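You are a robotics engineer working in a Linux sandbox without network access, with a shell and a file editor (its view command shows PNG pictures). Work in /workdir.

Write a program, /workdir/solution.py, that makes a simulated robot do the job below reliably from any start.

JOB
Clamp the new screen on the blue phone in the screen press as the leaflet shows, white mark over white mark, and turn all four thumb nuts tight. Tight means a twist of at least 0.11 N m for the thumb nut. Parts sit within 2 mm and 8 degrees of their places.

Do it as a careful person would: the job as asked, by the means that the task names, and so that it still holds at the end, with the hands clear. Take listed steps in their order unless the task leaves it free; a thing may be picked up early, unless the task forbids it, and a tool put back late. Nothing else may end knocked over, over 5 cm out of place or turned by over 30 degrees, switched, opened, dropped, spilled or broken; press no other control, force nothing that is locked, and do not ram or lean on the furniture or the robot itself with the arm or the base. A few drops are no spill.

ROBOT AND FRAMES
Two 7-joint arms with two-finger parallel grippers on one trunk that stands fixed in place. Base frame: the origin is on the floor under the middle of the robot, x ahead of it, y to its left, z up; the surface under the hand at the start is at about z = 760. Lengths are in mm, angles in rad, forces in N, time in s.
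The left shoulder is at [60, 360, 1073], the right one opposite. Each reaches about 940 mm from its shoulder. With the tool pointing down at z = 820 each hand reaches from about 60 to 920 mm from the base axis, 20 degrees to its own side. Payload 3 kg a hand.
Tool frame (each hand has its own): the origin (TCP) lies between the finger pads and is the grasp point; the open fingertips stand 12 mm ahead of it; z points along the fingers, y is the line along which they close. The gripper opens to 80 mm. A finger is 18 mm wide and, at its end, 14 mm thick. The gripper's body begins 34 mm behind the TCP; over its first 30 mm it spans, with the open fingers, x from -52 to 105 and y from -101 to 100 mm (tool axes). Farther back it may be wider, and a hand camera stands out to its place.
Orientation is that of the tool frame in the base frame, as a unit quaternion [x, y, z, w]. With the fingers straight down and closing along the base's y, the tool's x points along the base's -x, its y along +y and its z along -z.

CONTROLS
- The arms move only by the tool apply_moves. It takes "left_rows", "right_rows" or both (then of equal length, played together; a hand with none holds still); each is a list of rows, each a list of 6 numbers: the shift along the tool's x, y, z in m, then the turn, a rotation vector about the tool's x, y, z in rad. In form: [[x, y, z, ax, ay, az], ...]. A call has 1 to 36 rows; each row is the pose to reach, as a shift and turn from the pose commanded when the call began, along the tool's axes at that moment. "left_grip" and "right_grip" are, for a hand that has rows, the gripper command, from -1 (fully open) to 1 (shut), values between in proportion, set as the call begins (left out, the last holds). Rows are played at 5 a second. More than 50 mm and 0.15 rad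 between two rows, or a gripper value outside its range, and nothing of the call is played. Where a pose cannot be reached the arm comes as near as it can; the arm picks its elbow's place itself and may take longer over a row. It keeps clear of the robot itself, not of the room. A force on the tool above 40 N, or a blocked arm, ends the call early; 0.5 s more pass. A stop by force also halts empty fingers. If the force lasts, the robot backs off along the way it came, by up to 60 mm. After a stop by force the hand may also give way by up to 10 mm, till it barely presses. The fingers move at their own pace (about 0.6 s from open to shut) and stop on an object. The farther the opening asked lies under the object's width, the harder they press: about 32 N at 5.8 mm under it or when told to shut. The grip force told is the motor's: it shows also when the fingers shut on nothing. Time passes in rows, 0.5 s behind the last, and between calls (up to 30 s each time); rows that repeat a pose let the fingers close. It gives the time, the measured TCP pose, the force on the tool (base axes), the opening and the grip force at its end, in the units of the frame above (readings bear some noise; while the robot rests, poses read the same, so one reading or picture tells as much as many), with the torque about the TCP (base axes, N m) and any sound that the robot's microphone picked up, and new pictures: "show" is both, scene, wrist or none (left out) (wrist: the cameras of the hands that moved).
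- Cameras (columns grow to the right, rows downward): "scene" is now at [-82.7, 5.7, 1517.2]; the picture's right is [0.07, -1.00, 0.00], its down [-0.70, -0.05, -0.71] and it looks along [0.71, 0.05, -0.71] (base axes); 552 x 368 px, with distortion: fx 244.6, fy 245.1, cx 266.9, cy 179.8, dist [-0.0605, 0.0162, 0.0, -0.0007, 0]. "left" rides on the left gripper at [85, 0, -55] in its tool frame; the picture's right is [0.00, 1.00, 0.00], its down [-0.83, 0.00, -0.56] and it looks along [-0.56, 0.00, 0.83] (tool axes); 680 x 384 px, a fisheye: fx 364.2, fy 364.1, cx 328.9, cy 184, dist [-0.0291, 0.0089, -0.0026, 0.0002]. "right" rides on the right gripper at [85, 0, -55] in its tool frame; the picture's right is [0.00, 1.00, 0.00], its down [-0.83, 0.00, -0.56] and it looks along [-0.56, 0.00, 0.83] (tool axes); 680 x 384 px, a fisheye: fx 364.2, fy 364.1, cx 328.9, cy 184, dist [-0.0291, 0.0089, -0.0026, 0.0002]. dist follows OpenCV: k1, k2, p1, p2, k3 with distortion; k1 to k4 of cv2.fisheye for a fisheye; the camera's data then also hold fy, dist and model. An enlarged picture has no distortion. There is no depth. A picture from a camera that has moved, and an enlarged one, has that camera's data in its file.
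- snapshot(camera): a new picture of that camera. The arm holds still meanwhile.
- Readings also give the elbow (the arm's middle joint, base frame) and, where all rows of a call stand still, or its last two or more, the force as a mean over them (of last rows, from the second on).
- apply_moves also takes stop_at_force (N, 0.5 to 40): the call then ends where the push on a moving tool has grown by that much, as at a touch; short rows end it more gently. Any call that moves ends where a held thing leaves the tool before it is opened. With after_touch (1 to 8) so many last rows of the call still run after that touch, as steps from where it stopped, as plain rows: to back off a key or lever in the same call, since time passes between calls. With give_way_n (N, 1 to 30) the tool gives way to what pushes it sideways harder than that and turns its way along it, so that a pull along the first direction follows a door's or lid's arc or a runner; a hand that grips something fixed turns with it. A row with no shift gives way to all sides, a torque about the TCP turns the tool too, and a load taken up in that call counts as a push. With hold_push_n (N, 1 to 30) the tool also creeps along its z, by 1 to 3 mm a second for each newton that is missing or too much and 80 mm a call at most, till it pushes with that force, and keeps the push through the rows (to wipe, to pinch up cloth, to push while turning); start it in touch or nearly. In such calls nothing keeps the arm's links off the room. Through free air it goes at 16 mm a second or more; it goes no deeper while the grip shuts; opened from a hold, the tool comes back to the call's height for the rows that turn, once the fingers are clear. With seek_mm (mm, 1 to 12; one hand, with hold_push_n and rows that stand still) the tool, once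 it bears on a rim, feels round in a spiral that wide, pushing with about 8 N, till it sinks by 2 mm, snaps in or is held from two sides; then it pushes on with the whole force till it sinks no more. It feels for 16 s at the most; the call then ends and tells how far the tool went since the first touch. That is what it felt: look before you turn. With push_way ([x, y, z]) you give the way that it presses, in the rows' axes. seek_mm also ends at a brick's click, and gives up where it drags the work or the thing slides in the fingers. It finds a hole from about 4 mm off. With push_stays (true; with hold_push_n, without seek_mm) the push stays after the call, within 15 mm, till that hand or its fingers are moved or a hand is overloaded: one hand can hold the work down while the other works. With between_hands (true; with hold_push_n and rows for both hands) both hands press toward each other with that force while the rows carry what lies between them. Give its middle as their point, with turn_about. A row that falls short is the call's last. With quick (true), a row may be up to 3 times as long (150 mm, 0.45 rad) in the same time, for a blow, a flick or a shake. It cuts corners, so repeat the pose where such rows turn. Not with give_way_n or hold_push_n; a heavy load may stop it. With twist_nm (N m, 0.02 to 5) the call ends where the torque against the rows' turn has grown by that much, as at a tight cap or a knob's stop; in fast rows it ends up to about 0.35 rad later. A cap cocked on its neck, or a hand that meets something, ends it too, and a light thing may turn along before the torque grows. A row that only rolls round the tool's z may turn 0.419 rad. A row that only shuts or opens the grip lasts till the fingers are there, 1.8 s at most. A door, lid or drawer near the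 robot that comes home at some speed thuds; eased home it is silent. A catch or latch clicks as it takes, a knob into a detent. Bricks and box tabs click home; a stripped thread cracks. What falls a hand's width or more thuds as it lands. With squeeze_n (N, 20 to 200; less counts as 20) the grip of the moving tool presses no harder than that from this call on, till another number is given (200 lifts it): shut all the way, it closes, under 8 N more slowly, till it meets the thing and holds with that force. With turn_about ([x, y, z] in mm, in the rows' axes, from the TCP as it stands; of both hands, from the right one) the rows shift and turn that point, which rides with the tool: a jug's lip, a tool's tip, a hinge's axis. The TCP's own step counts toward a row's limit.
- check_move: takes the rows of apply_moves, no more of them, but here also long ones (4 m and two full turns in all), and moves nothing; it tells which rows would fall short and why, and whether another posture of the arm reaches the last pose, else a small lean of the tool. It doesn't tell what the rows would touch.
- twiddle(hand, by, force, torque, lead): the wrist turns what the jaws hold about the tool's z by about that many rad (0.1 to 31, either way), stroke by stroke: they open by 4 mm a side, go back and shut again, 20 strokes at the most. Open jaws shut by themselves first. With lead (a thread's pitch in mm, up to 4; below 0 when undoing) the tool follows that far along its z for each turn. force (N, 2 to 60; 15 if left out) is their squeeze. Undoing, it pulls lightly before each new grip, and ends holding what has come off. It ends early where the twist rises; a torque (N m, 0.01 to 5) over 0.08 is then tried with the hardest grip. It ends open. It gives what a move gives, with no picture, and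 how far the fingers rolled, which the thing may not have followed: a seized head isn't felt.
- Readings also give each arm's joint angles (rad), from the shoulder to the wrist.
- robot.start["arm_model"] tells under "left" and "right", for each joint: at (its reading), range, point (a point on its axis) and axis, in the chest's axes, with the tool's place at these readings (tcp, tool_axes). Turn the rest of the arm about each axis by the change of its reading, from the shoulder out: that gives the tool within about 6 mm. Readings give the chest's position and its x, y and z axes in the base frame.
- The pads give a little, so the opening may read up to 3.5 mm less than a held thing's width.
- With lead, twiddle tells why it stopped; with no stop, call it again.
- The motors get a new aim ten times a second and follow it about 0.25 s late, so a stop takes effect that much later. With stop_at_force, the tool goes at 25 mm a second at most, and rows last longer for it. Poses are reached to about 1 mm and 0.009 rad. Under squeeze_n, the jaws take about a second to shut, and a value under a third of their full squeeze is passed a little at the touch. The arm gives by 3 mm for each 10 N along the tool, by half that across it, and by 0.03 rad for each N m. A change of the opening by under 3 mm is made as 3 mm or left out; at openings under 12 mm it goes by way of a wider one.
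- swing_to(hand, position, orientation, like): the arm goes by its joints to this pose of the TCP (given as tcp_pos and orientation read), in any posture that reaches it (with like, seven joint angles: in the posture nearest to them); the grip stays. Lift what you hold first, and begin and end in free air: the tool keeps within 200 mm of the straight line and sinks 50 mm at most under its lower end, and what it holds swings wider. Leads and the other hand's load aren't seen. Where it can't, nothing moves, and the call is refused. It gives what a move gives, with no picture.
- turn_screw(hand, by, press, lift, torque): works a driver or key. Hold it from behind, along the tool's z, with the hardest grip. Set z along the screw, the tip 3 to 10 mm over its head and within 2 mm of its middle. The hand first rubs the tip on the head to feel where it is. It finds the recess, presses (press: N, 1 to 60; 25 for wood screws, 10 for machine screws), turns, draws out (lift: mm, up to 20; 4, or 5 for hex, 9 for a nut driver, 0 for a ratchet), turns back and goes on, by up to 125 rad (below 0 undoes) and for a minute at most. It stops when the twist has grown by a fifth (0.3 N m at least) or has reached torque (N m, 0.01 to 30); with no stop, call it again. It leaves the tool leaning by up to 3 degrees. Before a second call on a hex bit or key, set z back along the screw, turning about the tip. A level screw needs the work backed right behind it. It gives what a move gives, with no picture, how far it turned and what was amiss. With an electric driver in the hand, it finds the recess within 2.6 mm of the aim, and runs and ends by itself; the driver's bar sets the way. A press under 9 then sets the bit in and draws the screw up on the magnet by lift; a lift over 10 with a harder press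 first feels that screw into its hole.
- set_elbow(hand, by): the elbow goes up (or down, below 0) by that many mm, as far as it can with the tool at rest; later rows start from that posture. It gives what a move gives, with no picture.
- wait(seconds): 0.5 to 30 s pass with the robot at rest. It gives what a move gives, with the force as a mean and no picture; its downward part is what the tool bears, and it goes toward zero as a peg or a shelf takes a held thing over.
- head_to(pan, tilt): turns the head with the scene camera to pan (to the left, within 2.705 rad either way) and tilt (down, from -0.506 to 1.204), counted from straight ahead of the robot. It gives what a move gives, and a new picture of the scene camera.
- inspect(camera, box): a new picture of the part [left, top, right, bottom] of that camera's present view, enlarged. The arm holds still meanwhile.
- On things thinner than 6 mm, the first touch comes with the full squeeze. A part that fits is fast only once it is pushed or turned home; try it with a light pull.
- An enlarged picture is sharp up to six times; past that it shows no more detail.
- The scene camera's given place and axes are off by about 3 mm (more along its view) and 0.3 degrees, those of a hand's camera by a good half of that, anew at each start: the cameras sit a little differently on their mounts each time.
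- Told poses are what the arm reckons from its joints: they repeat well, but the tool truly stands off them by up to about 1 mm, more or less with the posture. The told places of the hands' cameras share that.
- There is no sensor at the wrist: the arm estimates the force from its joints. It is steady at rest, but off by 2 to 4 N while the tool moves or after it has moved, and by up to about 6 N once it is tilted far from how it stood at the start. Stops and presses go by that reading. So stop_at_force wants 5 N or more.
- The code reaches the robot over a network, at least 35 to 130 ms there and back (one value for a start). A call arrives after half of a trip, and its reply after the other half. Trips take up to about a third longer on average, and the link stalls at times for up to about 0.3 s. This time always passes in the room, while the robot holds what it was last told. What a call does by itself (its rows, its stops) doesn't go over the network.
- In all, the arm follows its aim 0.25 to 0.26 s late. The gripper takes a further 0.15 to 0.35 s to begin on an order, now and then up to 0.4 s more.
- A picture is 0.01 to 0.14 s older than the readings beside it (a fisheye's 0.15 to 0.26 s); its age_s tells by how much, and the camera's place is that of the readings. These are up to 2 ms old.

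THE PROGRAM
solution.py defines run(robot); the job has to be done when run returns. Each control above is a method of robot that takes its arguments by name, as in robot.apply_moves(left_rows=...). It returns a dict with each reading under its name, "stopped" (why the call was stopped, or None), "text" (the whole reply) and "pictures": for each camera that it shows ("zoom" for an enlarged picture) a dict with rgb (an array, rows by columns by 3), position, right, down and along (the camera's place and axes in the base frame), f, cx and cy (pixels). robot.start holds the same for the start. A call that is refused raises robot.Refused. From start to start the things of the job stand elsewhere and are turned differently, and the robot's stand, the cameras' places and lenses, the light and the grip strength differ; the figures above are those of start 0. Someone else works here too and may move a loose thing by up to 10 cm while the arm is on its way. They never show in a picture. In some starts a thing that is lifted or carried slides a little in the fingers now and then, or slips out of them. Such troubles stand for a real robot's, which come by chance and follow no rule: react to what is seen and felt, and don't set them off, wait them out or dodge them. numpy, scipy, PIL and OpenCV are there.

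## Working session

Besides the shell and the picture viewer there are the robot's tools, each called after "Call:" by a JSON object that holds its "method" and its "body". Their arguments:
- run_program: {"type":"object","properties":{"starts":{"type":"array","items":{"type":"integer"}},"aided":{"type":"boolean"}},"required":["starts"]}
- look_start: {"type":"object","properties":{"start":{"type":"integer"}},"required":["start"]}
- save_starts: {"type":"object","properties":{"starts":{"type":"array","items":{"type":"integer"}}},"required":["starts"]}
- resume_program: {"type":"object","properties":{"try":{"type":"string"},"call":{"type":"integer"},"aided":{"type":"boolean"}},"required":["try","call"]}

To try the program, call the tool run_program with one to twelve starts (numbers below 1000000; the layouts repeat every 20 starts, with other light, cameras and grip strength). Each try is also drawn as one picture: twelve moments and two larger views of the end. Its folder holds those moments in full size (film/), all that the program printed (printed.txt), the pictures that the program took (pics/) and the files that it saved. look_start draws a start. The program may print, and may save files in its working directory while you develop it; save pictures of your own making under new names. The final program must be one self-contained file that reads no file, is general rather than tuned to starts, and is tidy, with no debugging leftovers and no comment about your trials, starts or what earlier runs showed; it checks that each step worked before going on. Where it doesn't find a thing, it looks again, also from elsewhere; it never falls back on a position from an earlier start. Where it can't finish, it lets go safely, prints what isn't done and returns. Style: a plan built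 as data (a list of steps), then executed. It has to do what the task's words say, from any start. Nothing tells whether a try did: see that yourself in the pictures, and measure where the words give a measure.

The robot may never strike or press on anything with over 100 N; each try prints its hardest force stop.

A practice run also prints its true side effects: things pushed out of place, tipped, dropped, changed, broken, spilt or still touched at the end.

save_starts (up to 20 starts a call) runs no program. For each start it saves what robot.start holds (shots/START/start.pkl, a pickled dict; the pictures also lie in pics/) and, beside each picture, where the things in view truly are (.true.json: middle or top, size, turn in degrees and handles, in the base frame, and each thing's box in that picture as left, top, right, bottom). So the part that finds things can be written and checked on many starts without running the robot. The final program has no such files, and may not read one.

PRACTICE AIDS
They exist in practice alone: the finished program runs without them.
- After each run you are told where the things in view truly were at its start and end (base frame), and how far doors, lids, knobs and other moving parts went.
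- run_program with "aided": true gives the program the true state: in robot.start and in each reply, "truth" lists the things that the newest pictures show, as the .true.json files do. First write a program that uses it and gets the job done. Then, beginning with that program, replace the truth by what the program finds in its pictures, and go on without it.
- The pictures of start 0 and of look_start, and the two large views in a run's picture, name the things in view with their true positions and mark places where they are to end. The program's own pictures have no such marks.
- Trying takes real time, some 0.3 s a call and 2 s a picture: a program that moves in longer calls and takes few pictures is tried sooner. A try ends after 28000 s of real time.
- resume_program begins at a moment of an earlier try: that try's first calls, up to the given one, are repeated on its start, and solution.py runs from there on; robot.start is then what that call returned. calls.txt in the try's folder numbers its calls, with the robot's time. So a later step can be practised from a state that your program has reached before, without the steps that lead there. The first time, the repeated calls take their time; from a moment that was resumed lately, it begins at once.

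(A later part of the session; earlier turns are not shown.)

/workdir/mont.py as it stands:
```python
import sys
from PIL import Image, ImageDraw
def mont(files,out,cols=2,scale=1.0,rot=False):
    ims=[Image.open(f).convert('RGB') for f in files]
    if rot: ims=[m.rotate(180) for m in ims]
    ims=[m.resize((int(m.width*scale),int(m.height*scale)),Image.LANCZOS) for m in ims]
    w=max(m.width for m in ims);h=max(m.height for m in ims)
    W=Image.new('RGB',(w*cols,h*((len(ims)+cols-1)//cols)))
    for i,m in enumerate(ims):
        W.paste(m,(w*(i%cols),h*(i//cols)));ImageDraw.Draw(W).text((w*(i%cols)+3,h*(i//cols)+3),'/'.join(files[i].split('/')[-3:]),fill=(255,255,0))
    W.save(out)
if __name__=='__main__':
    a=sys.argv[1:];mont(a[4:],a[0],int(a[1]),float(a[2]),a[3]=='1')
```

```bash
cd /workdir; cat > base.py <<'E'
import numpy as np, cv2, json, pickle
from PIL import Image
from scipy.spatial.transform import Rotation as Rot
np.set_printoptions(precision=2,suppress=True,linewidth=200)
DOWN=np.array([[-1.,0,0],[0,1,0],[0,0,-1]])
def RV(v): return Rot.from_rotvec(v).as_matrix()
def Rz(a): return RV([0,0,a])
def wrap(a): return (a+np.pi)%(2*np.pi)-np.pi
def project(p,X):
    X=np.asarray(X,float);d=X-p['position'];c=np.stack([d@p['right'],d@p['down'],d@p['along']],-1)
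    m=p.get('model');z=np.maximum(c[...,2],1e-6)
    if m=='fisheye':
        r=np.hypot(c[...,0],c[...,1]);t=np.arctan2(r,c[...,2]);k=p['dist'];t2=t*t
        s=t*(1+t2*(k[0]+t2*(k[1]+t2*(k[2]+t2*k[3]))))/np.maximum(r,1e-9);x=c[...,0]*s;y=c[...,1]*s
    else:
        x=c[...,0]/z;y=c[...,1]/z
    return np.stack([p['f']*x+p['cx'],p.get('fy',p['f'])*y+p['cy']],-1)
def box(c,h): return np.array([[c[0]+a*h[0],c[1]+b*h[1],c[2]+d*h[2]] for a in(-1,1) for b in(-1,1) for d in(-1,1)],float)
class Arm:
    def __init__(s,robot,side):
        s.r=robot;s.side=side;s.sg=1 if side=='left' else -1;s.read(robot.start)
    def read(s,o):
        s.o=o
        s.p=np.array(o[s.side+'_tcp_pos'],float);s.R=Rot.from_quat(o[s.side+'_orientation']).as_matrix()
        s.w=o[s.side+'_gripper_width'];s.F=np.array(o[s.side+'_wrist_force']);s.q=o[s.side+'_joint angles']
        z=s.R[:,2];ax=np.cross([0,0,-1],z);n=np.linalg.norm(ax);s.tilt=ax*(np.arcsin(min(n,1))/n if n>1e-9 else 1)
        x=RV(-s.tilt)@s.R[:,0];y=np.arctan2(-x[1],-x[0]);g=np.arctan2(s.p[1]-360*s.sg,s.p[0]-60)+s.sg*s.q[6]
        s.yaw=g+wrap(y-g)
    def go(s,p,yaw=None,tilt=(0,0,0),step=40,hold=0,width=None,**kw):
        p=np.array(p,float);yaw=s.yaw if yaw is None else yaw;tilt=np.array(tilt,float)
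        n=max(1,int(np.ceil(max(np.linalg.norm(p-s.p)/step,(abs(yaw-s.yaw)+np.linalg.norm(tilt-s.tilt))/0.14))))
        rows=[]
        for k in range(1,n+1):
            t=k/n;R=RV(s.tilt+(tilt-s.tilt)*t)@Rz(s.yaw+(yaw-s.yaw)*t)@DOWN
            rows.append(list(s.R.T@(p-s.p)*t/1000)+list(Rot.from_matrix(s.R.T@R).as_rotvec()))
        a={s.side+'_rows':rows+rows[-1:]*hold}
        if width is not None: a[s.side+'_grip']=float(np.clip(1-width/40,-1,1))
        o=s.r.apply_moves(**a,**kw);s.read(o)
        print(s.side,'go',p,'err',s.p-p,'ang',(s.yaw-yaw)*1000//1,(s.tilt-tilt)[:2]*1000,'F',s.F,'w',s.w,o[s.side+'_grasp_force'],o['stopped'] or '',extra(o))
        return o
    def grip(s,width,n=4,**kw):
        o=s.r.apply_moves(**{s.side+'_rows':[[0]*6]*n,s.side+'_grip':float(np.clip(1-width/40,-1,1))},**kw);s.read(o)
        print(s.side,'grip',width,'->',s.w,o[s.side+'_grasp_force'],s.p,'F',s.F,o['stopped'] or '',extra(o));return o
    def zoom(s,pts,name,m=6):
        robot=s.r
        c=dict(robot.start['pictures'][s.side]);R0=Rot.from_quat(robot.start[s.side+'_orientation']).as_matrix();p0=np.array(robot.start[s.side+'_tcp_pos'])
        M=s.R@R0.T
        c['position']=s.p+M@(c['position']-p0)
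        for k in('right','down','along'): c[k]=M@c[k]
        q=project(c,pts);lo=np.maximum(q.min(0)-m,0);hi=np.minimum(q.max(0)+m,[680,384])
        o=robot.inspect(camera=s.side,box=[int(lo[0]),int(lo[1]),int(hi[0]),int(hi[1])]);p=o['pictures']['zoom']
        p['tcp']=s.p;p['R']=s.R;p['w']=s.w;p['truth']=o.get('truth')
        save(name,p);return o
STD=('clock','left_','right_','chest','head','left joints','right joints')
def extra(o): return ' | '.join(l for l in o['text'].split('\n') if not l.startswith(STD))
def save(name,pic):
    Image.fromarray(pic['rgb']).save(name+'.png');pickle.dump(pic,open(name+'.pkl','wb'))
E
cat base.py > solution.py; cat >> solution.py <<'E'
def run(robot):
    L=Arm(robot,'left');Rr=Arm(robot,'right')
    Rr.go([450,-300,1000])
    P=np.array([567,-10,0.])
    h=np.pi/2
    for name,A,c,top,th,wd,tip,tl,zb in [('bed',L,(591,185),778,5,59,772.5,-0.087,785),('pho',L,(505,185),775,9,59,768,0,785.5),('scr',L,(419,185),776.5,3.5,55,774,0,794),('cus',Rr,(591,-205),778,5,59,773.5,0,797),('pla',Rr,(505,-205),774,8,59,767.5,0,802)]:
        if name=='cus': L.go([450,300,900]);
        yaw=-h*A.sg;c=np.array([c[0],c[1]-(14 if name=='cus' else 0),0.]);tilt=(0,tl,0);tilt=(0,-tl,0)
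        A.go(c+[0,-30*A.sg,880],yaw,width=wd+10);A.zoom(box(c+[0,0,top],(32,72,3)),name+'_pre')
        A.go(c+[0,0,812],yaw,tilt)
        A.go(c+[0,0,812],yaw,tilt)
        A.go(c+[0,0,tip+12],yaw,tilt,step=8,stop_at_force=6)
        A.grip(0,6,squeeze_n=20)
        A.zoom(box(c+[0,0,top],(32,72,3)),name+'_grip')
        dz=A.p[2]-(top-th)
        A.go(c+[0,0,845+dz],yaw,tilt)
        Q=P+[0,-14 if name=='cus' else 0,0]
        A.go(Q+[0,0,845+dz],yaw,tilt)
        A.go(Q+[0,0,812+dz],yaw,tilt)
        A.go(Q+[0,0,812+dz],yaw,tilt)
        A.zoom(box(P+[0,0,812],(40,80,3)),name+'_held')
        A.go(Q+[0,0,zb+dz],yaw,tilt,step=5,stop_at_force=6)
        A.zoom(box(P+[0,0,zb],(40,80,3)),name+'_down')
        A.grip(wd+8)
        A.go(Q+[0,-30*A.sg,890],yaw)
        o=A.zoom(box(P+[0,0,zb],(40,80,3)),name+'_after');print([(t['name'],t['centre'],t['yaw'],t['tilt'],t['foot_top_z']) for t in o['truth']])
E
```

```text
(no output)
```

Call:
{"method": "run_program", "body": {"starts": [2], "aided": true}}

```text
start 2: the program ran to its end; ended at 103 s after 87 calls; force stops 0; side effects: none; picture: runs/006_start2/film.png
truly, at the start (base frame, mm): bed pad middle [591.0, 185.0, 775.0], turned -90.0 degrees; screenless phone middle [505.0, 185.0, 771.0], turned -90.0 degrees; new screen middle [419.0, 185.0, 775.0], turned -90.0 degrees; cushion pad middle [591.0, -205.0, 775.0], turned -90.0 degrees; press plate middle [505.0, -205.0, 770.0], turned -90.0 degrees; clamp bar middle [525.0, 292.0, 771.0], turned -90.0 degrees; clamp bar middle [584.0, -331.0, 771.0], turned 57.0 degrees; thick washer middle [363.0, -53.0, 766.0], turned 112.0 degrees; thick washer middle [366.0, 15.0, 767.0], turned -109.0 degrees; thick washer middle [440.0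, 302.0, 769.0], turned 166.0 degrees; thick washer middle [441.0, -128.0, 769.0], turned 171.0 degrees; thumb nut middle [410.0, -86.0, 773.0], turned 1.0 degrees; thumb nut middle [462.0, -41.0, 773.0], turned 113.0 degrees; thumb nut middle [378.0, -173.0, 773.0], turned 147.0 degrees; thumb nut middle [500.0, -305.0, 773.0], turned 2.0 degrees; suction cup middle [750.0, 290.0, 781.0], turned 90.0 degrees
truly, at the end (base frame, mm): bed pad middle [591.0, 185.0, 775.0], turned -90.0 degrees; screenless phone middle [567.0, -9.0, 787.0], turned -90.0 degrees; new screen middle [567.0, -10.0, 792.0], turned -90.0 degrees; cushion pad middle [567.0, -10.0, 796.0], turned -90.0 degrees; press plate middle [567.0, -10.0, 803.0], turned -90.0 degrees; clamp bar middle [525.0, 292.0, 771.0], turned -90.0 degrees; clamp bar middle [584.0, -331.0, 771.0], turned 57.0 degrees; thick washer middle [363.0, -53.0, 766.0], turned 112.0 degrees; thick washer middle [366.0, 15.0, 767.0], turned -109.0 degrees; thick washer middle [440.0, 302.0, 769.0], turned 166.0 degrees; thick washer middle [441.0, -128.0, 769.0], turned 171.0 degrees; thumb nut middle [410.0, -86.0, 773.0], turned 1.0 degrees; thumb nut middle [462.0, -41.0, 773.0], turned 113.0 degrees; thumb nut middle [378.0, -173.0, 773.0], turned 147.0 degrees; thumb nut middle [500.0, -305.0, 773.0], turned 2.0 degrees; screen press middle [567.0, -10.0, 801.0], turned -90.0 degrees
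0, 0, [766.0, 780.0]), ('thumb nut', [462.0, -41.0, 773.0], 113.0, 0, [766.0, 780.0]), ('thumb nut', [378.0, -173.0, 773.0], 147.0, 0, [766.0, 780.0]), ('thumb nut', [500.0, -305.0, 773.0], 2.0, 0, [766.0, 780.0]), ('screen press', [567.0, -10.0, 801.0], -90.0, 0, [766.0, 836.0])]
right go [ 505. -175.  880.] err [0.2 0.2 0.3] ang 0.0 [1.41 1.41] F [ 0.7  1.2 -0.1] w 70.3 0.0  
right go [ 505. -205.  812.] err [ 0.  -1.1  0.3] ang -1.0 [-1.41  4.24] F [ 0.1  0.3 -0.5] w 70.3 0.1  
right go [ 505. -205.  812.] err [-0.3  0.4  0.3] ang 0.0 [-1.41 -4.24] F [ 1.  0. -2.] w 70.3 0.1  
right go [ 505.  -205.   779.5] err [0.4 0.2 0.2] ang -1.0 [-1.41 -4.24] F [ 0.6  0.8 -0.1] w 70.3 0.0  
right grip 0 -> 58.8 19.2 [ 505.5 -204.6  779.8] F [-1.6 -1.   0.6]  
right go [ 505.  -205.   858.8] err [-0.8 -0.3 -1.2] ang 0.0 [-1.41 -1.41] F [ 1.9 -1.8 -4.7] w 58.8 19.2  
right go [567.  -10.  858.8] err [0.3 0.6 1.1] ang 0.0 [-1.41 -4.24] F [-0.6 -0.5 -2.5] w 58.8 18.7  
right go [567.  -10.  825.8] err [0.2 0.2 0.9] ang 0.0 [2.83 0.  ] F [-0.7  1.7 -2.9] w 58.8 19.3  
right go [567.  -10.  825.8] err [ 0.3 -0.6 -0.6] ang -3.0 [2.83 2.82] F [ 0.7  1.8 -2.3] w 58.8 18.6  
right go [567.  -10.  815.8] err [-0.2 -0.1 -0.2] ang 0.0 [-4.24 -1.41] F [ 0.4  1.5 -2.8] w 58.8 19.5  
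right grip 67 -> 66.9 0.1 [566.7 -10.1 815.6] F [-0.2  0.  -1.9]  
right go [567.  20. 890.] err [-0.7  0.2  0.3] ang -1.0 [-2.83 -2.83] F [ 0.1  1.7 -1.8] w 66.9 0.0  
[('bed pad', [591.0, 185.0, 775.0], -90.0, 0, [773.0, 778.0]), ('screenless phone', [567.0, -9.0, 787.0], -90.0, 0, [782.0, 791.0]), ('new screen', [567.0, -10.0, 792.0], -90.0, 1, [789.0, 795.0]), ('cushion pad', [567.0, -10.0, 796.0], -90.0, 1, [793.0, 800.0]), ('press plate', [567.0, -10.0, 803.0], -90.0, 1, [798.0, 808.0]), ('clamp bar', [525.0, 292.0, 771.0], -90.0, 0, [766.0, 776.0]), ('clamp bar', [584.0, -331.0, 771.0], 57.0, 0, [766.0, 776.0]), ('thick washer', [363.0, -53.0, 766.0], 112.0, 24, [759.0, 774.0]), ('thick washer', [366.0, 15.0, 767.0], -109.0, 31, [758.0, 776.0]), ('thick washer', [440.0, 302.0, 769.0], 166.0, 0, [766.0, 772.0]), ('thick washer', [441.0, -128.0, 769.0], 171.0, 0, [766.0, 772.0]), ('thumb nut', [410.0, -86.0, 773.0], 1.0, 0, [766.0, 780.0]), ('thumb nut', [462.0, -41.0, 773.0], 113.0, 0, [766.0, 780.0]), ('thumb nut', [378.0, -173.0, 773.0], 147.0, 0, [766.0, 780.0]), ('thumb nut', [500.0, -305.0, 773.0], 2.0, 0, [766.0, 780.0]), ('screen press', [567.0, -10.0, 801.0], -90.0, 0, [766.0, 836.0])]
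```

```bash
cd /workdir; R=runs/006_start2; cut -c1-220 $R/printed.txt | head -50;  python3 mont.py pics/a.png 4 0.7 0 $R/{bed,pho,scr}_{grip,held,down,after}.png $R/{cus,pla}_{held,after}.png
```

```text
right go [ 450. -300. 1000.] err [-0.6  0.  -0.2] ang -2.0 [ 0. -2.] F [1.2 0.2 0.3] w 80.1 0.1  
left go [591. 155. 880.] err [ 0.2 -0.2 -0.3] ang -2.0 [0. 0.] F [ 0.6 -0.4  0.4] w 68.9 0.0  
left go [591. 185. 812.] err [ 0.3 -0.1  0.8] ang 1.0 [-2.89 -2.13] F [-0.5  0.3  0.2] w 68.9 0.1  
left go [591. 185. 812.] err [ 0.1 -0.3 -0.9] ang 1.0 [ 5.6  -2.12] F [-1.1 -0.5 -0.5] w 68.9 0.0  
left go [591.  185.  784.5] err [ 0.1  0.1 23.9] ang 1.0 [ 7.01 -0.71] F [-0.4 -0.6 -0.1] w 68.9 0.0 stopped in row 2 (left hand): the force on the tool changed by as much as was asked; the commanded pose now lies on the
left grip 0 -> 0.0 18.8 [591.1 185.6 808.4] F [-0.4 -0.8 -0.5]  
left go [591.  185.  880.4] err [-0.1 -0.8 -0.5] ang 1.0 [7.01 4.94] F [-0.3 -0.7  0. ] w 0.0 17.9  
left go [567.  -10.  880.4] err [-0.7 -0.2  1.3] ang -2.0 [ 1.48 -0.71] F [ 0.8  0.5 -0.1] w 0.0 17.9  
left go [567.  -10.  847.4] err [0.2 0.1 0.4] ang -2.0 [-1.35 -0.71] F [-0.5  0.  -0.1] w 0.0 18.0  
left go [567.  -10.  847.4] err [ 0.2  0.1 -0.7] ang -2.0 [-1.36 -3.54] F [-0.7 -0.2  0.5] w 0.0 18.5  
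left go [567.  -10.  820.4] err [-0.1 -0.4  0.5] ang -2.0 [-1.35  7.76] F [0.2 0.6 0.7] w 0.0 18.7  
left grip 67 -> 67.2 0.1 [566.8 -10.4 820.9] F [0.1 0.6 0.8]  
left go [567. -40. 890.] err [0.  0.3 0.1] ang 0.0 [ 1.41 -1.41] F [-0.2  0.6 -2.5] w 67.2 0.0  
[('bed pad', [591.0, 185.0, 775.0], -90.0, 0, [773.0, 778.0]), ('screenless phone', [505.0, 185.0, 771.0], -90.0, 0, [766.0, 775.0]), ('new screen', [419.0, 185.0, 775.0], -90.0, 0, [773.0, 776.0]), ('cushion pad', [591.
left go [505. 155. 880.] err [-1.2 -0.1 -0.3] ang -2.0 [-1.42 -4.24] F [ 0.4 -1.  -0.9] w 67.2 0.2  
left go [505. 185. 812.] err [-0.5 -0.9  0.2] ang -2.0 [-0.   -2.83] F [-0.4  0.   0.1] w 67.2 0.0  
left go [505. 185. 812.] err [ 0.3  0.9 -0.1] ang 5.0 [-0.01  2.83] F [ 0.  -0.4 -0.1] w 67.2 0.0  
left go [505. 185. 780.] err [ 0.4 -0.4 -0.4] ang 2.0 [-0.    2.83] F [-0.7  0.2  0.1] w 67.2 0.2  
left grip 0 -> 58.8 19.3 [505.3 184.8 779.6] F [-0.6  0.4  0.4]  
left go [505.  185.  858.6] err [-0.3  0.1 -0.3] ang -2.0 [0.   2.83] F [-0.1  0.6 -0.5] w 58.8 19.4  
left go [567.  -10.  858.6] err [0.9 0.1 0.5] ang -1.0 [ 0.   -2.83] F [ 0.8 -0.3 -0.2] w 58.8 19.2  
left go [567.  -10.  825.6] err [ 0.4 -0.6  0.3] ang 0.0 [ 0.   -2.83] F [ 0.1 -0.3 -0.7] w 58.8 19.2  
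left go [567.  -10.  825.6] err [-0.3  0.3 -0.1] ang 0.0 [ 0.   -2.83] F [ 0.3 -0.4 -0.9] w 58.8 19.6  
left go [567.  -10.  799.1] err [-0.3  0.3 -0.4] ang -2.0 [0.   5.65] F [ 0.7  0.  -1.1] w 58.8 19.4  
left grip 67 -> 66.9 0.0 [566.8  -9.7 798.8] F [0.8 0.1 0. ]  
left go [567. -40. 890.] err [-0.8 -0.3 -0.2] ang 0.0 [2.83 0.  ] F [ 0.8 -0.7 -1.1] w 66.9 0.1  
[('bed pad', [591.0, 185.0, 775.0], -90.0, 0, [773.0, 778.0]), ('screenless phone', [567.0, -9.0, 787.0], -90.0, 0, [782.0, 791.0]), ('new screen', [419.0, 185.0, 775.0], -90.0, 0, [773.0, 776.0]), ('cushion pad', [591.0
left go [419. 155. 880.] err [ 0.4 -0.3 -0.5] ang 0.0 [-1.41 -4.24] F [0.3 0.9 0.1] w 63.8 0.1  
left go [419. 185. 812.] err [-1.   0.2  0.5] ang 0.0 [ 0.   -2.83] F [ 0.5 -0.3  1.1] w 63.8 0.0  
left go [419. 185. 812.] err [ 1.   0.3 -0.9] ang 0.0 [0. 0.] F [0.5 0.  0.7] w 63.8 0.1  
left go [419. 185. 786.] err [-0.5 -0.1  1. ] ang 0.0 [1.41 7.07] F [0.2 0.2 0.8] w 63.8 0.1  
left grip 0 -> 54.3 17.8 [418.4 184.9 786.9] F [0.2 0.3 0.7]  
left go [419.  185.  858.9] err [-0.5  0.2 -0.7] ang 2.0 [0. 0.] F [-0.3 -0.5 -0.4] w 54.3 18.0  
left go [567.  -10.  858.9] err [ 0.4 -0.6  0.4] ang 0.0 [2.83 0.  ] F [ 0.1 -0.8  0.7] w 54.3 17.4  
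left go [567.  -10.  825.9] err [-0.2 -0.6  0.5] ang 0.0 [-5.66 -5.66] F [ 0.1 -0.3  0.3] w 54.3 18.3  
left go [567.  -10.  825.9] err [0.1 1.  0.1] ang 0.0 [2.83 5.66] F [ 0.2 -0.2  0.6] w 54.3 18.3  
left go [567.  -10.  807.9] err [ 0.3 -0.5 -0.2] ang 0.0 [-2.83 -2.83] F [ 1.2  0.1 -1.1] w 54.3 18.2  
left grip 63 -> 63.3 0.1 [567.  -10.4 808. ] F [ 1.3  0.3 -0.6]  
left go [567. -40. 890.] err [ 0.2 -0.3 -0.1] ang 0.0 [2.83 2.83] F [-0.2  0.4  0.4] w 63.3 0.1  
[('bed pad', [591.0, 185.0, 775.0], -90.0, 0, [773.0, 778.0]), ('screenless phone', [567.0, -9.0, 787.0], -90.0, 0, [782.0, 791.0]), ('new screen', [567.0, -10.0, 792.0], -90.0, 1, [789.0, 795.0]), ('cushion pad', [591.0
left go [450. 300. 900.] err [-0.5  0.2 -0.5] ang -2.0 [-1.42 -4.24] F [ 0.8 -1.2  0.6] w 63.3 0.1  
right go [ 591. -189.  880.] err [ 0.4  0.7 -0.5] ang 2.0 [-4.24 -1.42] F [ 1.2  1.3 -0.4] w 68.9 0.0  
right go [ 591. -219.  812.] err [-1.   0.3  0.5] ang 0.0 [7.07 4.24] F [0.2 1.7 0.5] w 68.9 0.1  
right go [ 591. -219.  812.] err [ 0.3 -0.5 -0.4] ang 0.0 [-2.83  2.83] F [ 1.5 -1.3 -0.1] w 68.9 0.1  
right go [ 591.  -219.   785.5] err [ 0.4  0.  -0.4] ang 0.0 [-1.41 -4.24] F [ 1.8  0.8 -0.6] w 68.9 0.1  
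right grip 0 -> 58.2 17.9 [ 591.4 -219.1  785.1] F [ 2.   0.7 -0.5]  
right go [ 591.  -219.   857.1] err [-0.5  0.2  0. ] ang 0.0 [-2.83  0.  ] F [ 1.7  0.9 -1.8] w 58.2 18.0  
right go [567.  -24.  857.1] err [ 0.6 -0.4  1.6] ang -2.0 [ 2.83 -0.  ] F [ 0.8  0.  -1. ] w 58.2 18.0  
right go [567.  -24.  824.1] err [0.5 0.6 0. ] ang -2.0 [ 4.24 -1.42] F [-0.1  0.3 -1.9] w 58.2 18.3  
right go [567.  -24.  824.1] err [-0.8  0.1 -0.5] ang -2.0 [-2.83  0.  ] F [ 1.1  0.  -1.7] w 58.2 17.5  
```

View /workdir/pics/a.png

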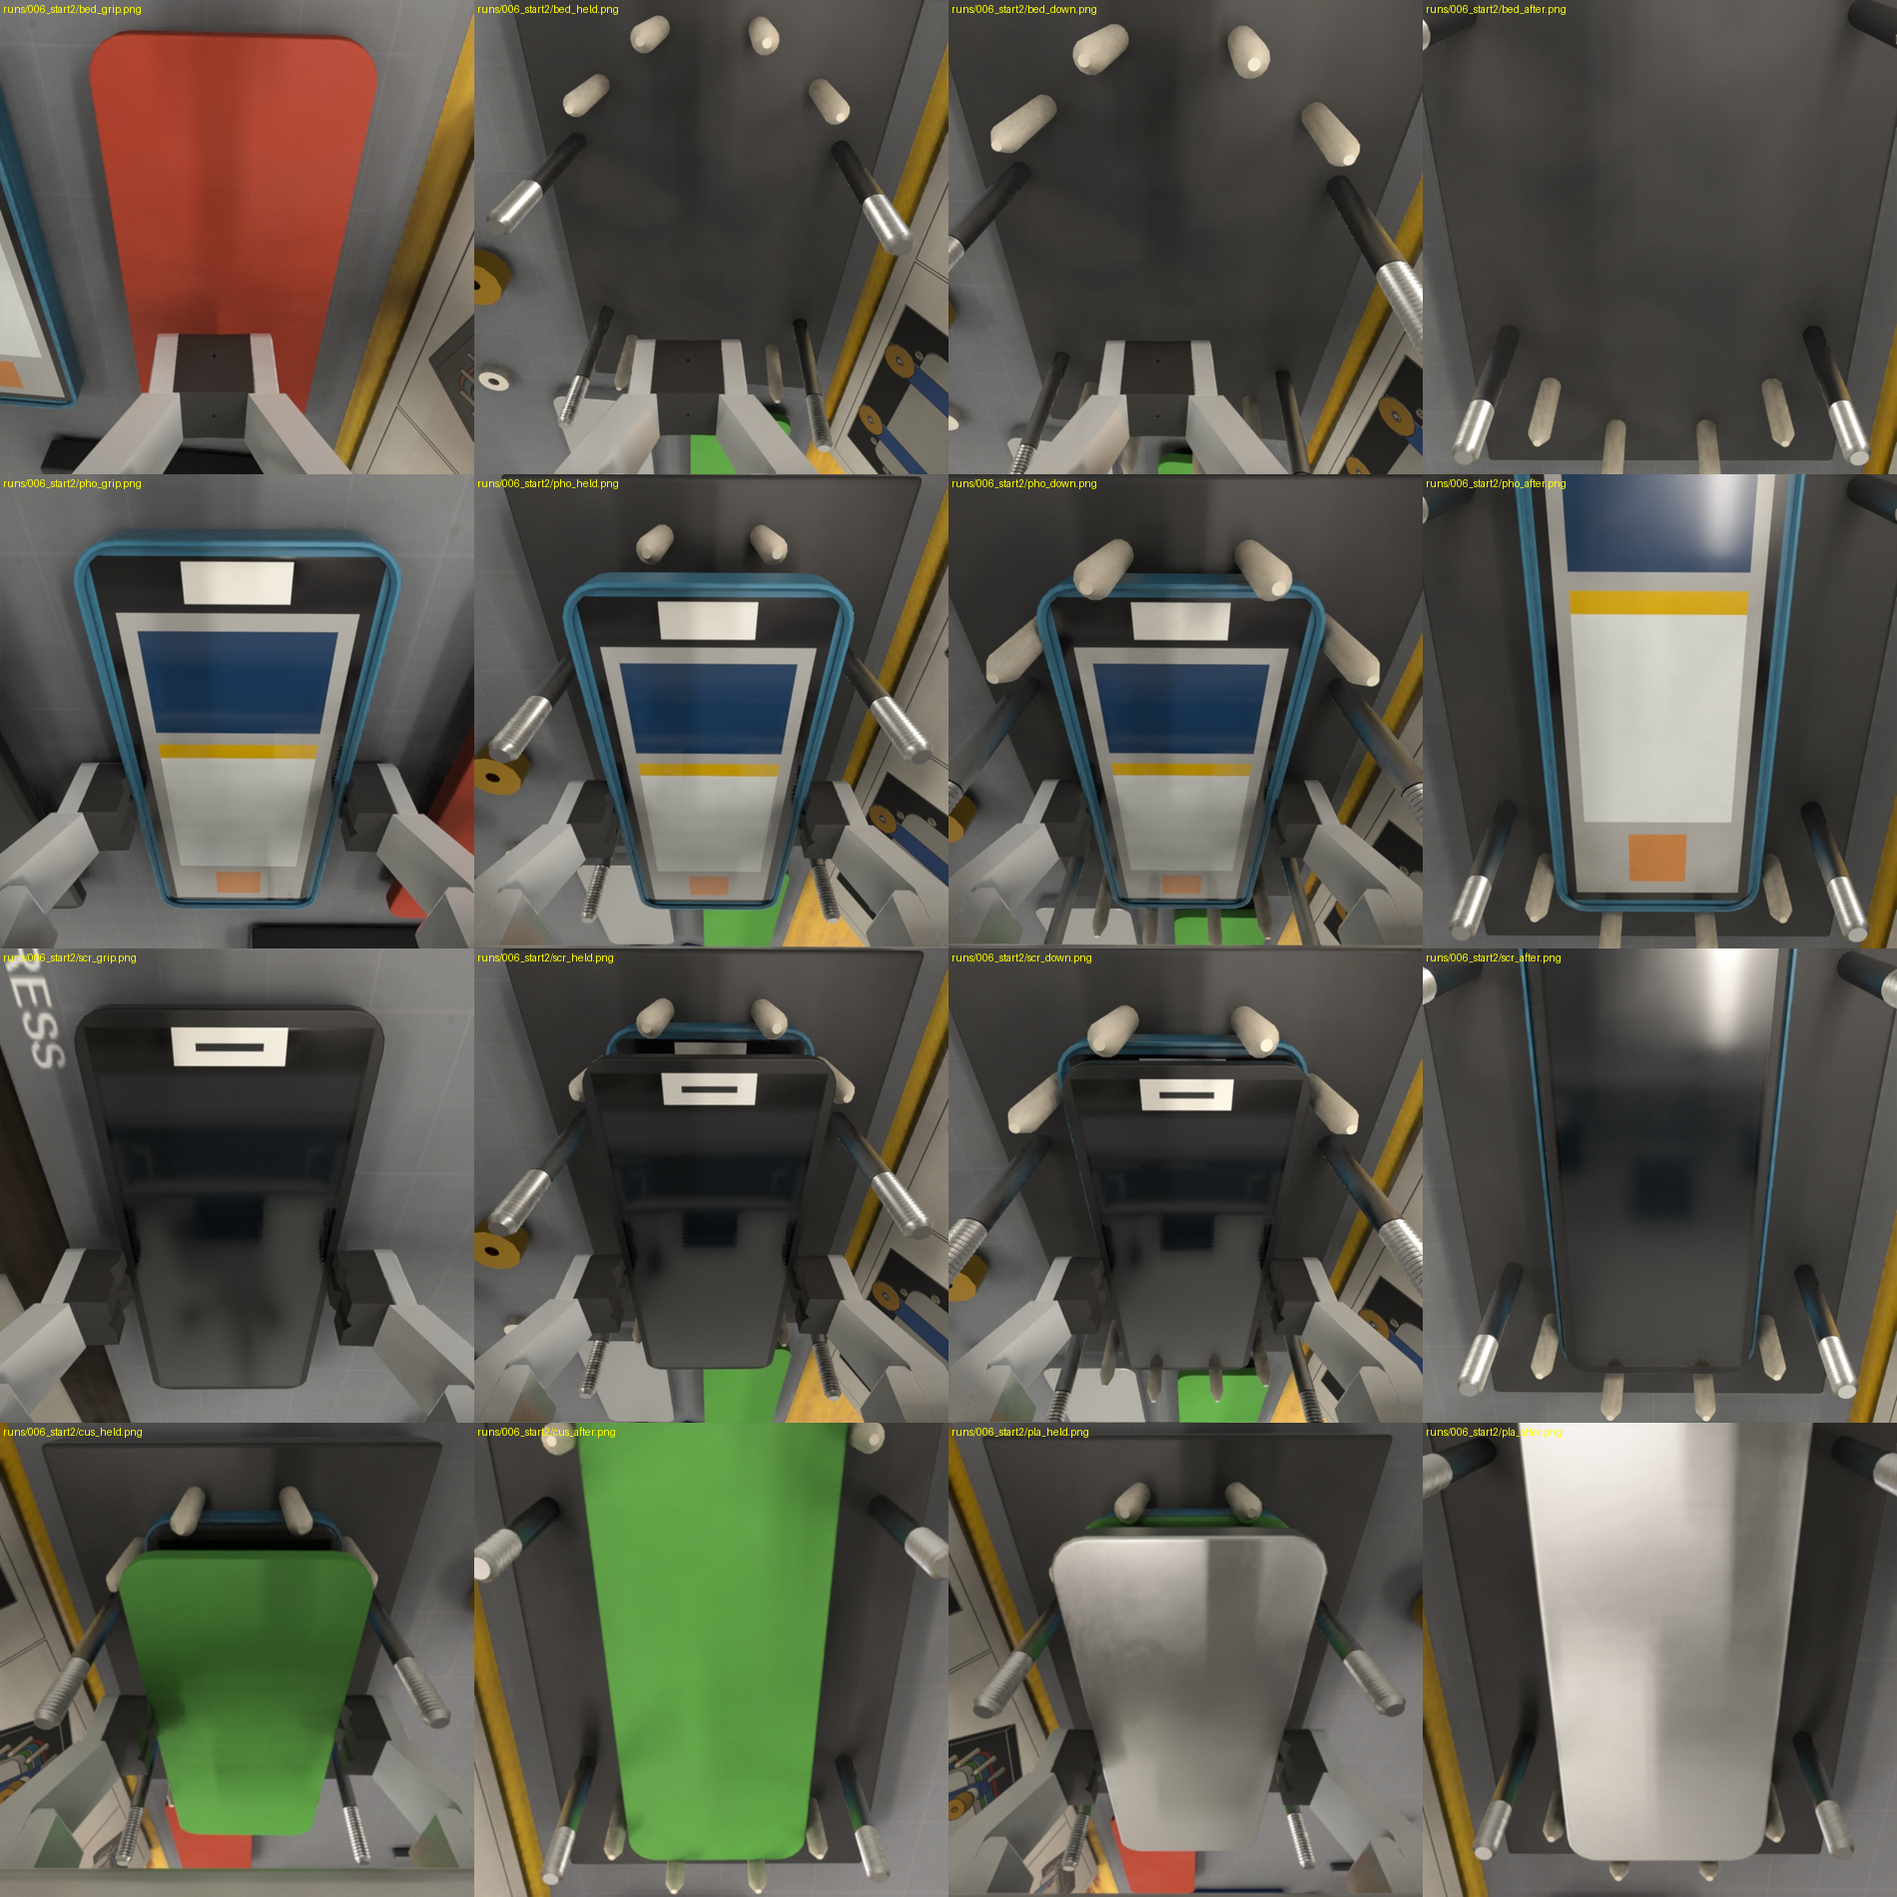

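```bash
cd /workdir; cat base.py > solution.py; cat >> solution.py <<'E'
def run(robot):
    L=Arm(robot,'left')
    p0=L.p.copy();R0=DOWN
    cmd=p0.copy()
    def mv(d,n=1,hold=0,**kw):
        nonlocal cmd
        d=np.array(d,float)
        rows=[list(R0.T@d*k/n/1000)+[0,0,0] for k in range(1,n+1)]
        o=robot.apply_moves(left_rows=rows+rows[-1:]*hold,**kw);L.read(o);cmd=cmd+d
        print('d',d,n,hold,'err',L.p-cmd,'tilt',L.tilt[:2]*1000,'yaw',round(L.yaw*1000,1),'F',L.F,o['clock'],o['stopped'] or '')
    def wt(t):
        o=robot.wait(seconds=t);L.read(o);print('wait err',L.p-cmd,'tilt',L.tilt[:2]*1000,'yaw',round(L.yaw*1000,1),'F',L.F,o['clock'])
    mv([-60,-200,-200],8);wt(0.5);wt(1);wt(3)
    for i in range(3): mv([0,0,0])
    for i in range(8): mv([0.2,0,0])
    for i in range(8): mv([0,-0.3,0])
    for i in range(4): mv([0,0,-2])
    for i in range(4): mv([0,0,-2],4)
    for i in range(4): mv([0,0,2],1,4)
    for i in range(3): mv([0,0,10],5,0);wt(1)
    for i in range(3): mv([0,0,-10],5,0,stop_at_force=6);wt(1)
    for i in range(3): mv([10,10,0],5,2)
    for i in range(3): mv([-10,-10,0],10,2)
E
```

```text
(no output)
```

Call:
{"method": "run_program", "body": {"starts": [2], "aided": true}}

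```text
start 2: the program ran to its end; ended at 75 s after 53 calls; force stops 0; side effects: none; picture: runs/007_start2/film.png
truly, at the start (base frame, mm): bed pad middle [591.0, 185.0, 775.0], turned -90.0 degrees; screenless phone middle [505.0, 185.0, 771.0], turned -90.0 degrees; new screen middle [419.0, 185.0, 775.0], turned -90.0 degrees; cushion pad middle [591.0, -205.0, 775.0], turned -90.0 degrees; press plate middle [505.0, -205.0, 770.0], turned -90.0 degrees; clamp bar middle [525.0, 292.0, 771.0], turned -90.0 degrees; clamp bar middle [584.0, -331.0, 771.0], turned 57.0 degrees; thick washer middle [363.0, -53.0, 766.0], turned 112.0 degrees; thick washer middle [366.0, 15.0, 767.0], turned -109.0 degrees; thick washer middle [440.0, 302.0, 769.0], turned 166.0 degrees; thick washer middle [441.0, -128.0, 769.0], turned 171.0 degrees; thumb nut middle [410.0, -86.0, 773.0], turned 1.0 degrees; thumb nut middle [462.0, -41.0, 773.0], turned 113.0 degrees; thumb nut middle [378.0, -173.0, 773.0], turned 147.0 degrees; thumb nut middle [500.0, -305.0, 773.0], turned 2.0 degrees; suction cup middle [750.0, 290.0, 781.0], turned 90.0 degrees
truly, at the end (base frame, mm): bed pad middle [591.0, 185.0, 775.0], turned -90.0 degrees; screenless phone middle [505.0, 185.0, 771.0], turned -90.0 degrees; new screen middle [419.0, 185.0, 775.0], turned -90.0 degrees; cushion pad middle [591.0, -205.0, 775.0], turned -90.0 degrees; press plate middle [505.0, -205.0, 770.0], turned -90.0 degrees; clamp bar middle [525.0, 292.0, 771.0], turned -90.0 degrees; clamp bar middle [584.0, -331.0, 771.0], turned 57.0 degrees; thick washer middle [363.0, -53.0, 766.0], turned 112.0 degrees; thick washer middle [366.0, 15.0, 767.0], turned -109.0 degrees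; thick washer middle [440.0, 302.0, 769.0], turned 166.0 degrees; thick washer middle [441.0, -128.0, 769.0], turned 171.0 degrees; thumb nut middle [410.0, -86.0, 773.0], turned 1.0 degrees; thumb nut middle [462.0, -41.0, 773.0], turned 113.0 degrees; thumb nut middle [378.0, -173.0, 773.0], turned 147.0 degrees; thumb nut middle [500.0, -305.0, 773.0], turned 2.0 degrees; screen press middle [567.0, -10.0, 801.0], turned -90.0 degrees
 
d [ 0.  0. -2.] 1 0 err [ 0.7  0.3 -0.2] tilt [0. 0.] yaw 0.0 F [ 0.1  0.3 -0.4] 25.2 
d [ 0.  0. -2.] 1 0 err [-0.2 -0.  -0.3] tilt [0. 0.] yaw 0.0 F [-0.2  0.4 -0.5] 26.1 
d [ 0.  0. -2.] 1 0 err [ 0.3 -0.   0.1] tilt [0. 0.] yaw 0.0 F [ 0.4  0.6 -0.5] 26.9 
d [ 0.  0. -2.] 1 0 err [ 0.2 -0.7 -0.2] tilt [0. 0.] yaw 0.0 F [ 0.6  0.7 -0.3] 27.8 
d [ 0.  0. -2.] 4 0 err [ 0.2 -0.4 -0.5] tilt [0. 0.] yaw 0.0 F [ 0.5  1.1 -0.4] 29.2 
d [ 0.  0. -2.] 4 0 err [ 0.4 -0.3 -0.8] tilt [0. 0.] yaw -0.0 F [ 0.7  0.4 -0.4] 30.6 
d [ 0.  0. -2.] 4 0 err [ 0.4 -0.4 -0.8] tilt [0. 0.] yaw 0.0 F [ 1.   0.6 -0.7] 32.0 
d [ 0.  0. -2.] 4 0 err [ 0.3 -0.4  0.5] tilt [0. 0.] yaw 0.0 F [ 0.8  0.5 -0.5] 33.5 
d [0. 0. 2.] 1 4 err [ 0.3 -0.3 -0.1] tilt [0. 0.] yaw 0.0 F [ 0.7  0.6 -0.8] 35.2 
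d [0. 0. 2.] 1 4 err [ 0.4 -0.2 -0.2] tilt [0. 0.] yaw -0.0 F [ 0.9  0.8 -1.4] 36.8 
d [0. 0. 2.] 1 4 err [ 0.5 -0.1  0. ] tilt [0. 0.] yaw 0.0 F [ 0.9  0.6 -1.2] 38.4 
d [0. 0. 2.] 1 4 err [ 0.5 -0.2 -0.2] tilt [0. 0.] yaw 0.0 F [ 1.4  0.8 -1. ] 40.1 
d [ 0.  0. 10.] 5 0 err [ 0.2 -0.2  0. ] tilt [0. 0.] yaw 0.0 F [ 0.3  0.4 -0.1] 41.8 
wait err [ 0.2 -0.2 -0.1] tilt [0. 0.] yaw 0.0 F [ 0.3  0.4 -0.1] 43.4
d [ 0.  0. 10.] 5 0 err [-0.  -0.1  0.2] tilt [ 0. -2.] yaw 0.0 F [0.2 0.5 0.1] 45.0 
wait err [-0. -0.  0.] tilt [0. 0.] yaw 0.0 F [0.2 0.5 0.2] 46.7
d [ 0.  0. 10.] 5 0 err [ 0.3 -0.2  0. ] tilt [0. 0.] yaw 0.0 F [ 0.3  1.3 -0.6] 48.3 
wait err [ 0.3 -0.2 -0.1] tilt [0. 0.] yaw 0.0 F [ 0.4  1.4 -0.6] 49.9
d [  0.   0. -10.] 5 0 err [ 0.7 -0.3 -0.1] tilt [0. 0.] yaw 0.0 F [0.8 0.6 0.7] 51.5 
wait err [ 0.7 -0.3  0. ] tilt [0. 0.] yaw 0.0 F [0.8 0.6 0.7] 53.3
d [  0.   0. -10.] 5 0 err [ 0.7 -0.1  0.3] tilt [0. 0.] yaw 0.0 F [0.9 0.8 1.8] 54.9 
wait err [ 0.6 -0.1  0.4] tilt [0. 0.] yaw 0.0 F [0.8 0.8 1.8] 56.5
d [  0.   0. -10.] 5 0 err [ 0.1 -0.3 -0.3] tilt [0. 0.] yaw -0.0 F [0.6 0.9 1. ] 58.1 
wait err [ 0.1 -0.3 -0.1] tilt [0. 0.] yaw -0.0 F [0.5 1.  1. ] 59.7
d [10. 10.  0.] 5 2 err [ 0.6 -0.3 -0.1] tilt [0. 0.] yaw 0.0 F [-0.4 -0.2  0.2] 61.8 
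d [10. 10.  0.] 5 2 err [-0.2 -0.4  0.2] tilt [0. 0.] yaw -0.0 F [-0.2 -0.4  0. ] 63.8 
d [10. 10.  0.] 5 2 err [ 0.1 -0.5  0.5] tilt [0. 0.] yaw -0.0 F [ 0.  -0.3  0.2] 65.8 
d [-10. -10.   0.] 10 2 err [ 0.5 -0.2  0.2] tilt [0. 0.] yaw 0.0 F [ 0.8  0.3 -0.1] 68.9 
d [-10. -10.   0.] 10 2 err [0.8 0.3 0.2] tilt [0. 0.] yaw 0.0 F [ 1.4 -0.1  0. ] 71.9 
d [-10. -10.   0.] 10 2 err [ 0.2 -0.   0.4] tilt [0. 0.] yaw 0.0 F [1.2 0.1 0.2] 74.9
```

```bash
cd /workdir; R=runs/007_start2; cut -c1-220 $R/printed.txt | head -26; grep -m1 stopped runs/006_start2/printed.txt
```

```text
d [ -60. -200. -200.] 8 0 err [ 0.1 -0.2 -0.4] tilt [2. 0.] yaw -0.0 F [-0.5  0.6 -0.7] 2.2 
wait err [ 0.2 -0.3 -0.2] tilt [0. 0.] yaw 0.0 F [-0.2  0.5 -0.8] 3.3
wait err [ 0.2 -0.3 -0.2] tilt [0. 0.] yaw 0.0 F [-0.2  0.4 -0.8] 5.0
wait err [ 0.2 -0.3 -0.2] tilt [0. 0.] yaw 0.0 F [-0.2  0.5 -0.8] 8.6
d [0. 0. 0.] 1 0 err [ 0.2 -0.3 -0.2] tilt [0. 0.] yaw 0.0 F [-0.2  0.5 -0.7] 9.4 
d [0. 0. 0.] 1 0 err [ 0.2 -0.3 -0.2] tilt [0. 0.] yaw 0.0 F [-0.2  0.5 -0.8] 10.3 
d [0. 0. 0.] 1 0 err [ 0.2 -0.3 -0.2] tilt [0. 0.] yaw 0.0 F [-0.2  0.4 -0.8] 11.1 
d [0.2 0.  0. ] 1 0 err [ 0.  -0.3 -0.2] tilt [0. 0.] yaw 0.0 F [-0.1  0.5 -0.7] 11.9 
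d [0.2 0.  0. ] 1 0 err [-0.2 -0.3 -0.2] tilt [0. 0.] yaw 0.0 F [-0.1  0.5 -0.8] 12.7 
d [0.2 0.  0. ] 1 0 err [ 0.5 -0.2 -0.2] tilt [0. 0.] yaw -0.0 F [-0.3  0.1 -0.8] 13.6 
d [0.2 0.  0. ] 1 0 err [ 0.2 -0.2 -0.2] tilt [0. 0.] yaw 0.0 F [-0.3  0.1 -0.8] 14.4 
d [0.2 0.  0. ] 1 0 err [ 0.1 -0.2 -0.2] tilt [0. 0.] yaw -0.0 F [-0.3  0.1 -0.8] 15.3 
d [0.2 0.  0. ] 1 0 err [-0.1 -0.2 -0.2] tilt [0. 0.] yaw -0.0 F [-0.3  0.  -0.7] 16.1 
d [0.2 0.  0. ] 1 0 err [-0.3 -0.2 -0.2] tilt [0. 0.] yaw -0.0 F [-0.3  0.  -0.8] 16.9 
d [0.2 0.  0. ] 1 0 err [ 0.8 -0.1 -0.2] tilt [0. 0.] yaw -0.0 F [-0.2  0.2 -0.7] 17.7 
d [ 0.  -0.3  0. ] 1 0 err [ 0.7  0.2 -0.2] tilt [0. 0.] yaw 0.0 F [-0.1  0.2 -0.8] 18.6 
d [ 0.  -0.3  0. ] 1 0 err [ 0.8  0.5 -0.2] tilt [0. 0.] yaw -0.0 F [-0.2  0.1 -0.8] 19.4 
d [ 0.  -0.3  0. ] 1 0 err [ 0.6 -0.5 -0.2] tilt [0. 0.] yaw 0.0 F [ 0.2  0.2 -0.9] 20.3 
d [ 0.  -0.3  0. ] 1 0 err [ 0.6 -0.1 -0.2] tilt [0. 0.] yaw 0.0 F [ 0.3  0.3 -0.8] 21.1 
d [ 0.  -0.3  0. ] 1 0 err [ 0.6  0.2 -0.2] tilt [0. 0.] yaw 0.0 F [ 0.2  0.3 -0.8] 21.9 
d [ 0.  -0.3  0. ] 1 0 err [ 0.7 -0.5 -0.1] tilt [0. 0.] yaw -0.0 F [ 0.1  0.  -0.8] 22.7 
d [ 0.  -0.3  0. ] 1 0 err [ 0.7 -0.1 -0.1] tilt [0. 0.] yaw 0.0 F [ 0.3  0.  -0.7] 23.6 
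d [ 0.  -0.3  0. ] 1 0 err [ 0.7  0.2 -0.1] tilt [0. 0.] yaw 0.0 F [ 0.2  0.1 -0.9] 24.4 
d [ 0.  0. -2.] 1 0 err [ 0.7  0.3 -0.2] tilt [0. 0.] yaw 0.0 F [ 0.1  0.3 -0.4] 25.2 
d [ 0.  0. -2.] 1 0 err [-0.2 -0.  -0.3] tilt [0. 0.] yaw 0.0 F [-0.2  0.4 -0.5] 26.1 
d [ 0.  0. -2.] 1 0 err [ 0.3 -0.   0.1] tilt [0. 0.] yaw 0.0 F [ 0.4  0.6 -0.5] 26.9 
left go [591.  185.  784.5] err [ 0.1  0.1 23.9] ang 1.0 [ 7.01 -0.71] F [-0.4 -0.6 -0.1] w 68.9 0.0 stopped in row 2 (left hand): the force on the tool changed by as much as was asked; the commanded pose now lies on the row's line, as far along as the tool got stopped in row 2 (left hand): the force on the tool changed by as much as was asked; the commanded pose now lies on the row's line, as far along as the tool got
```

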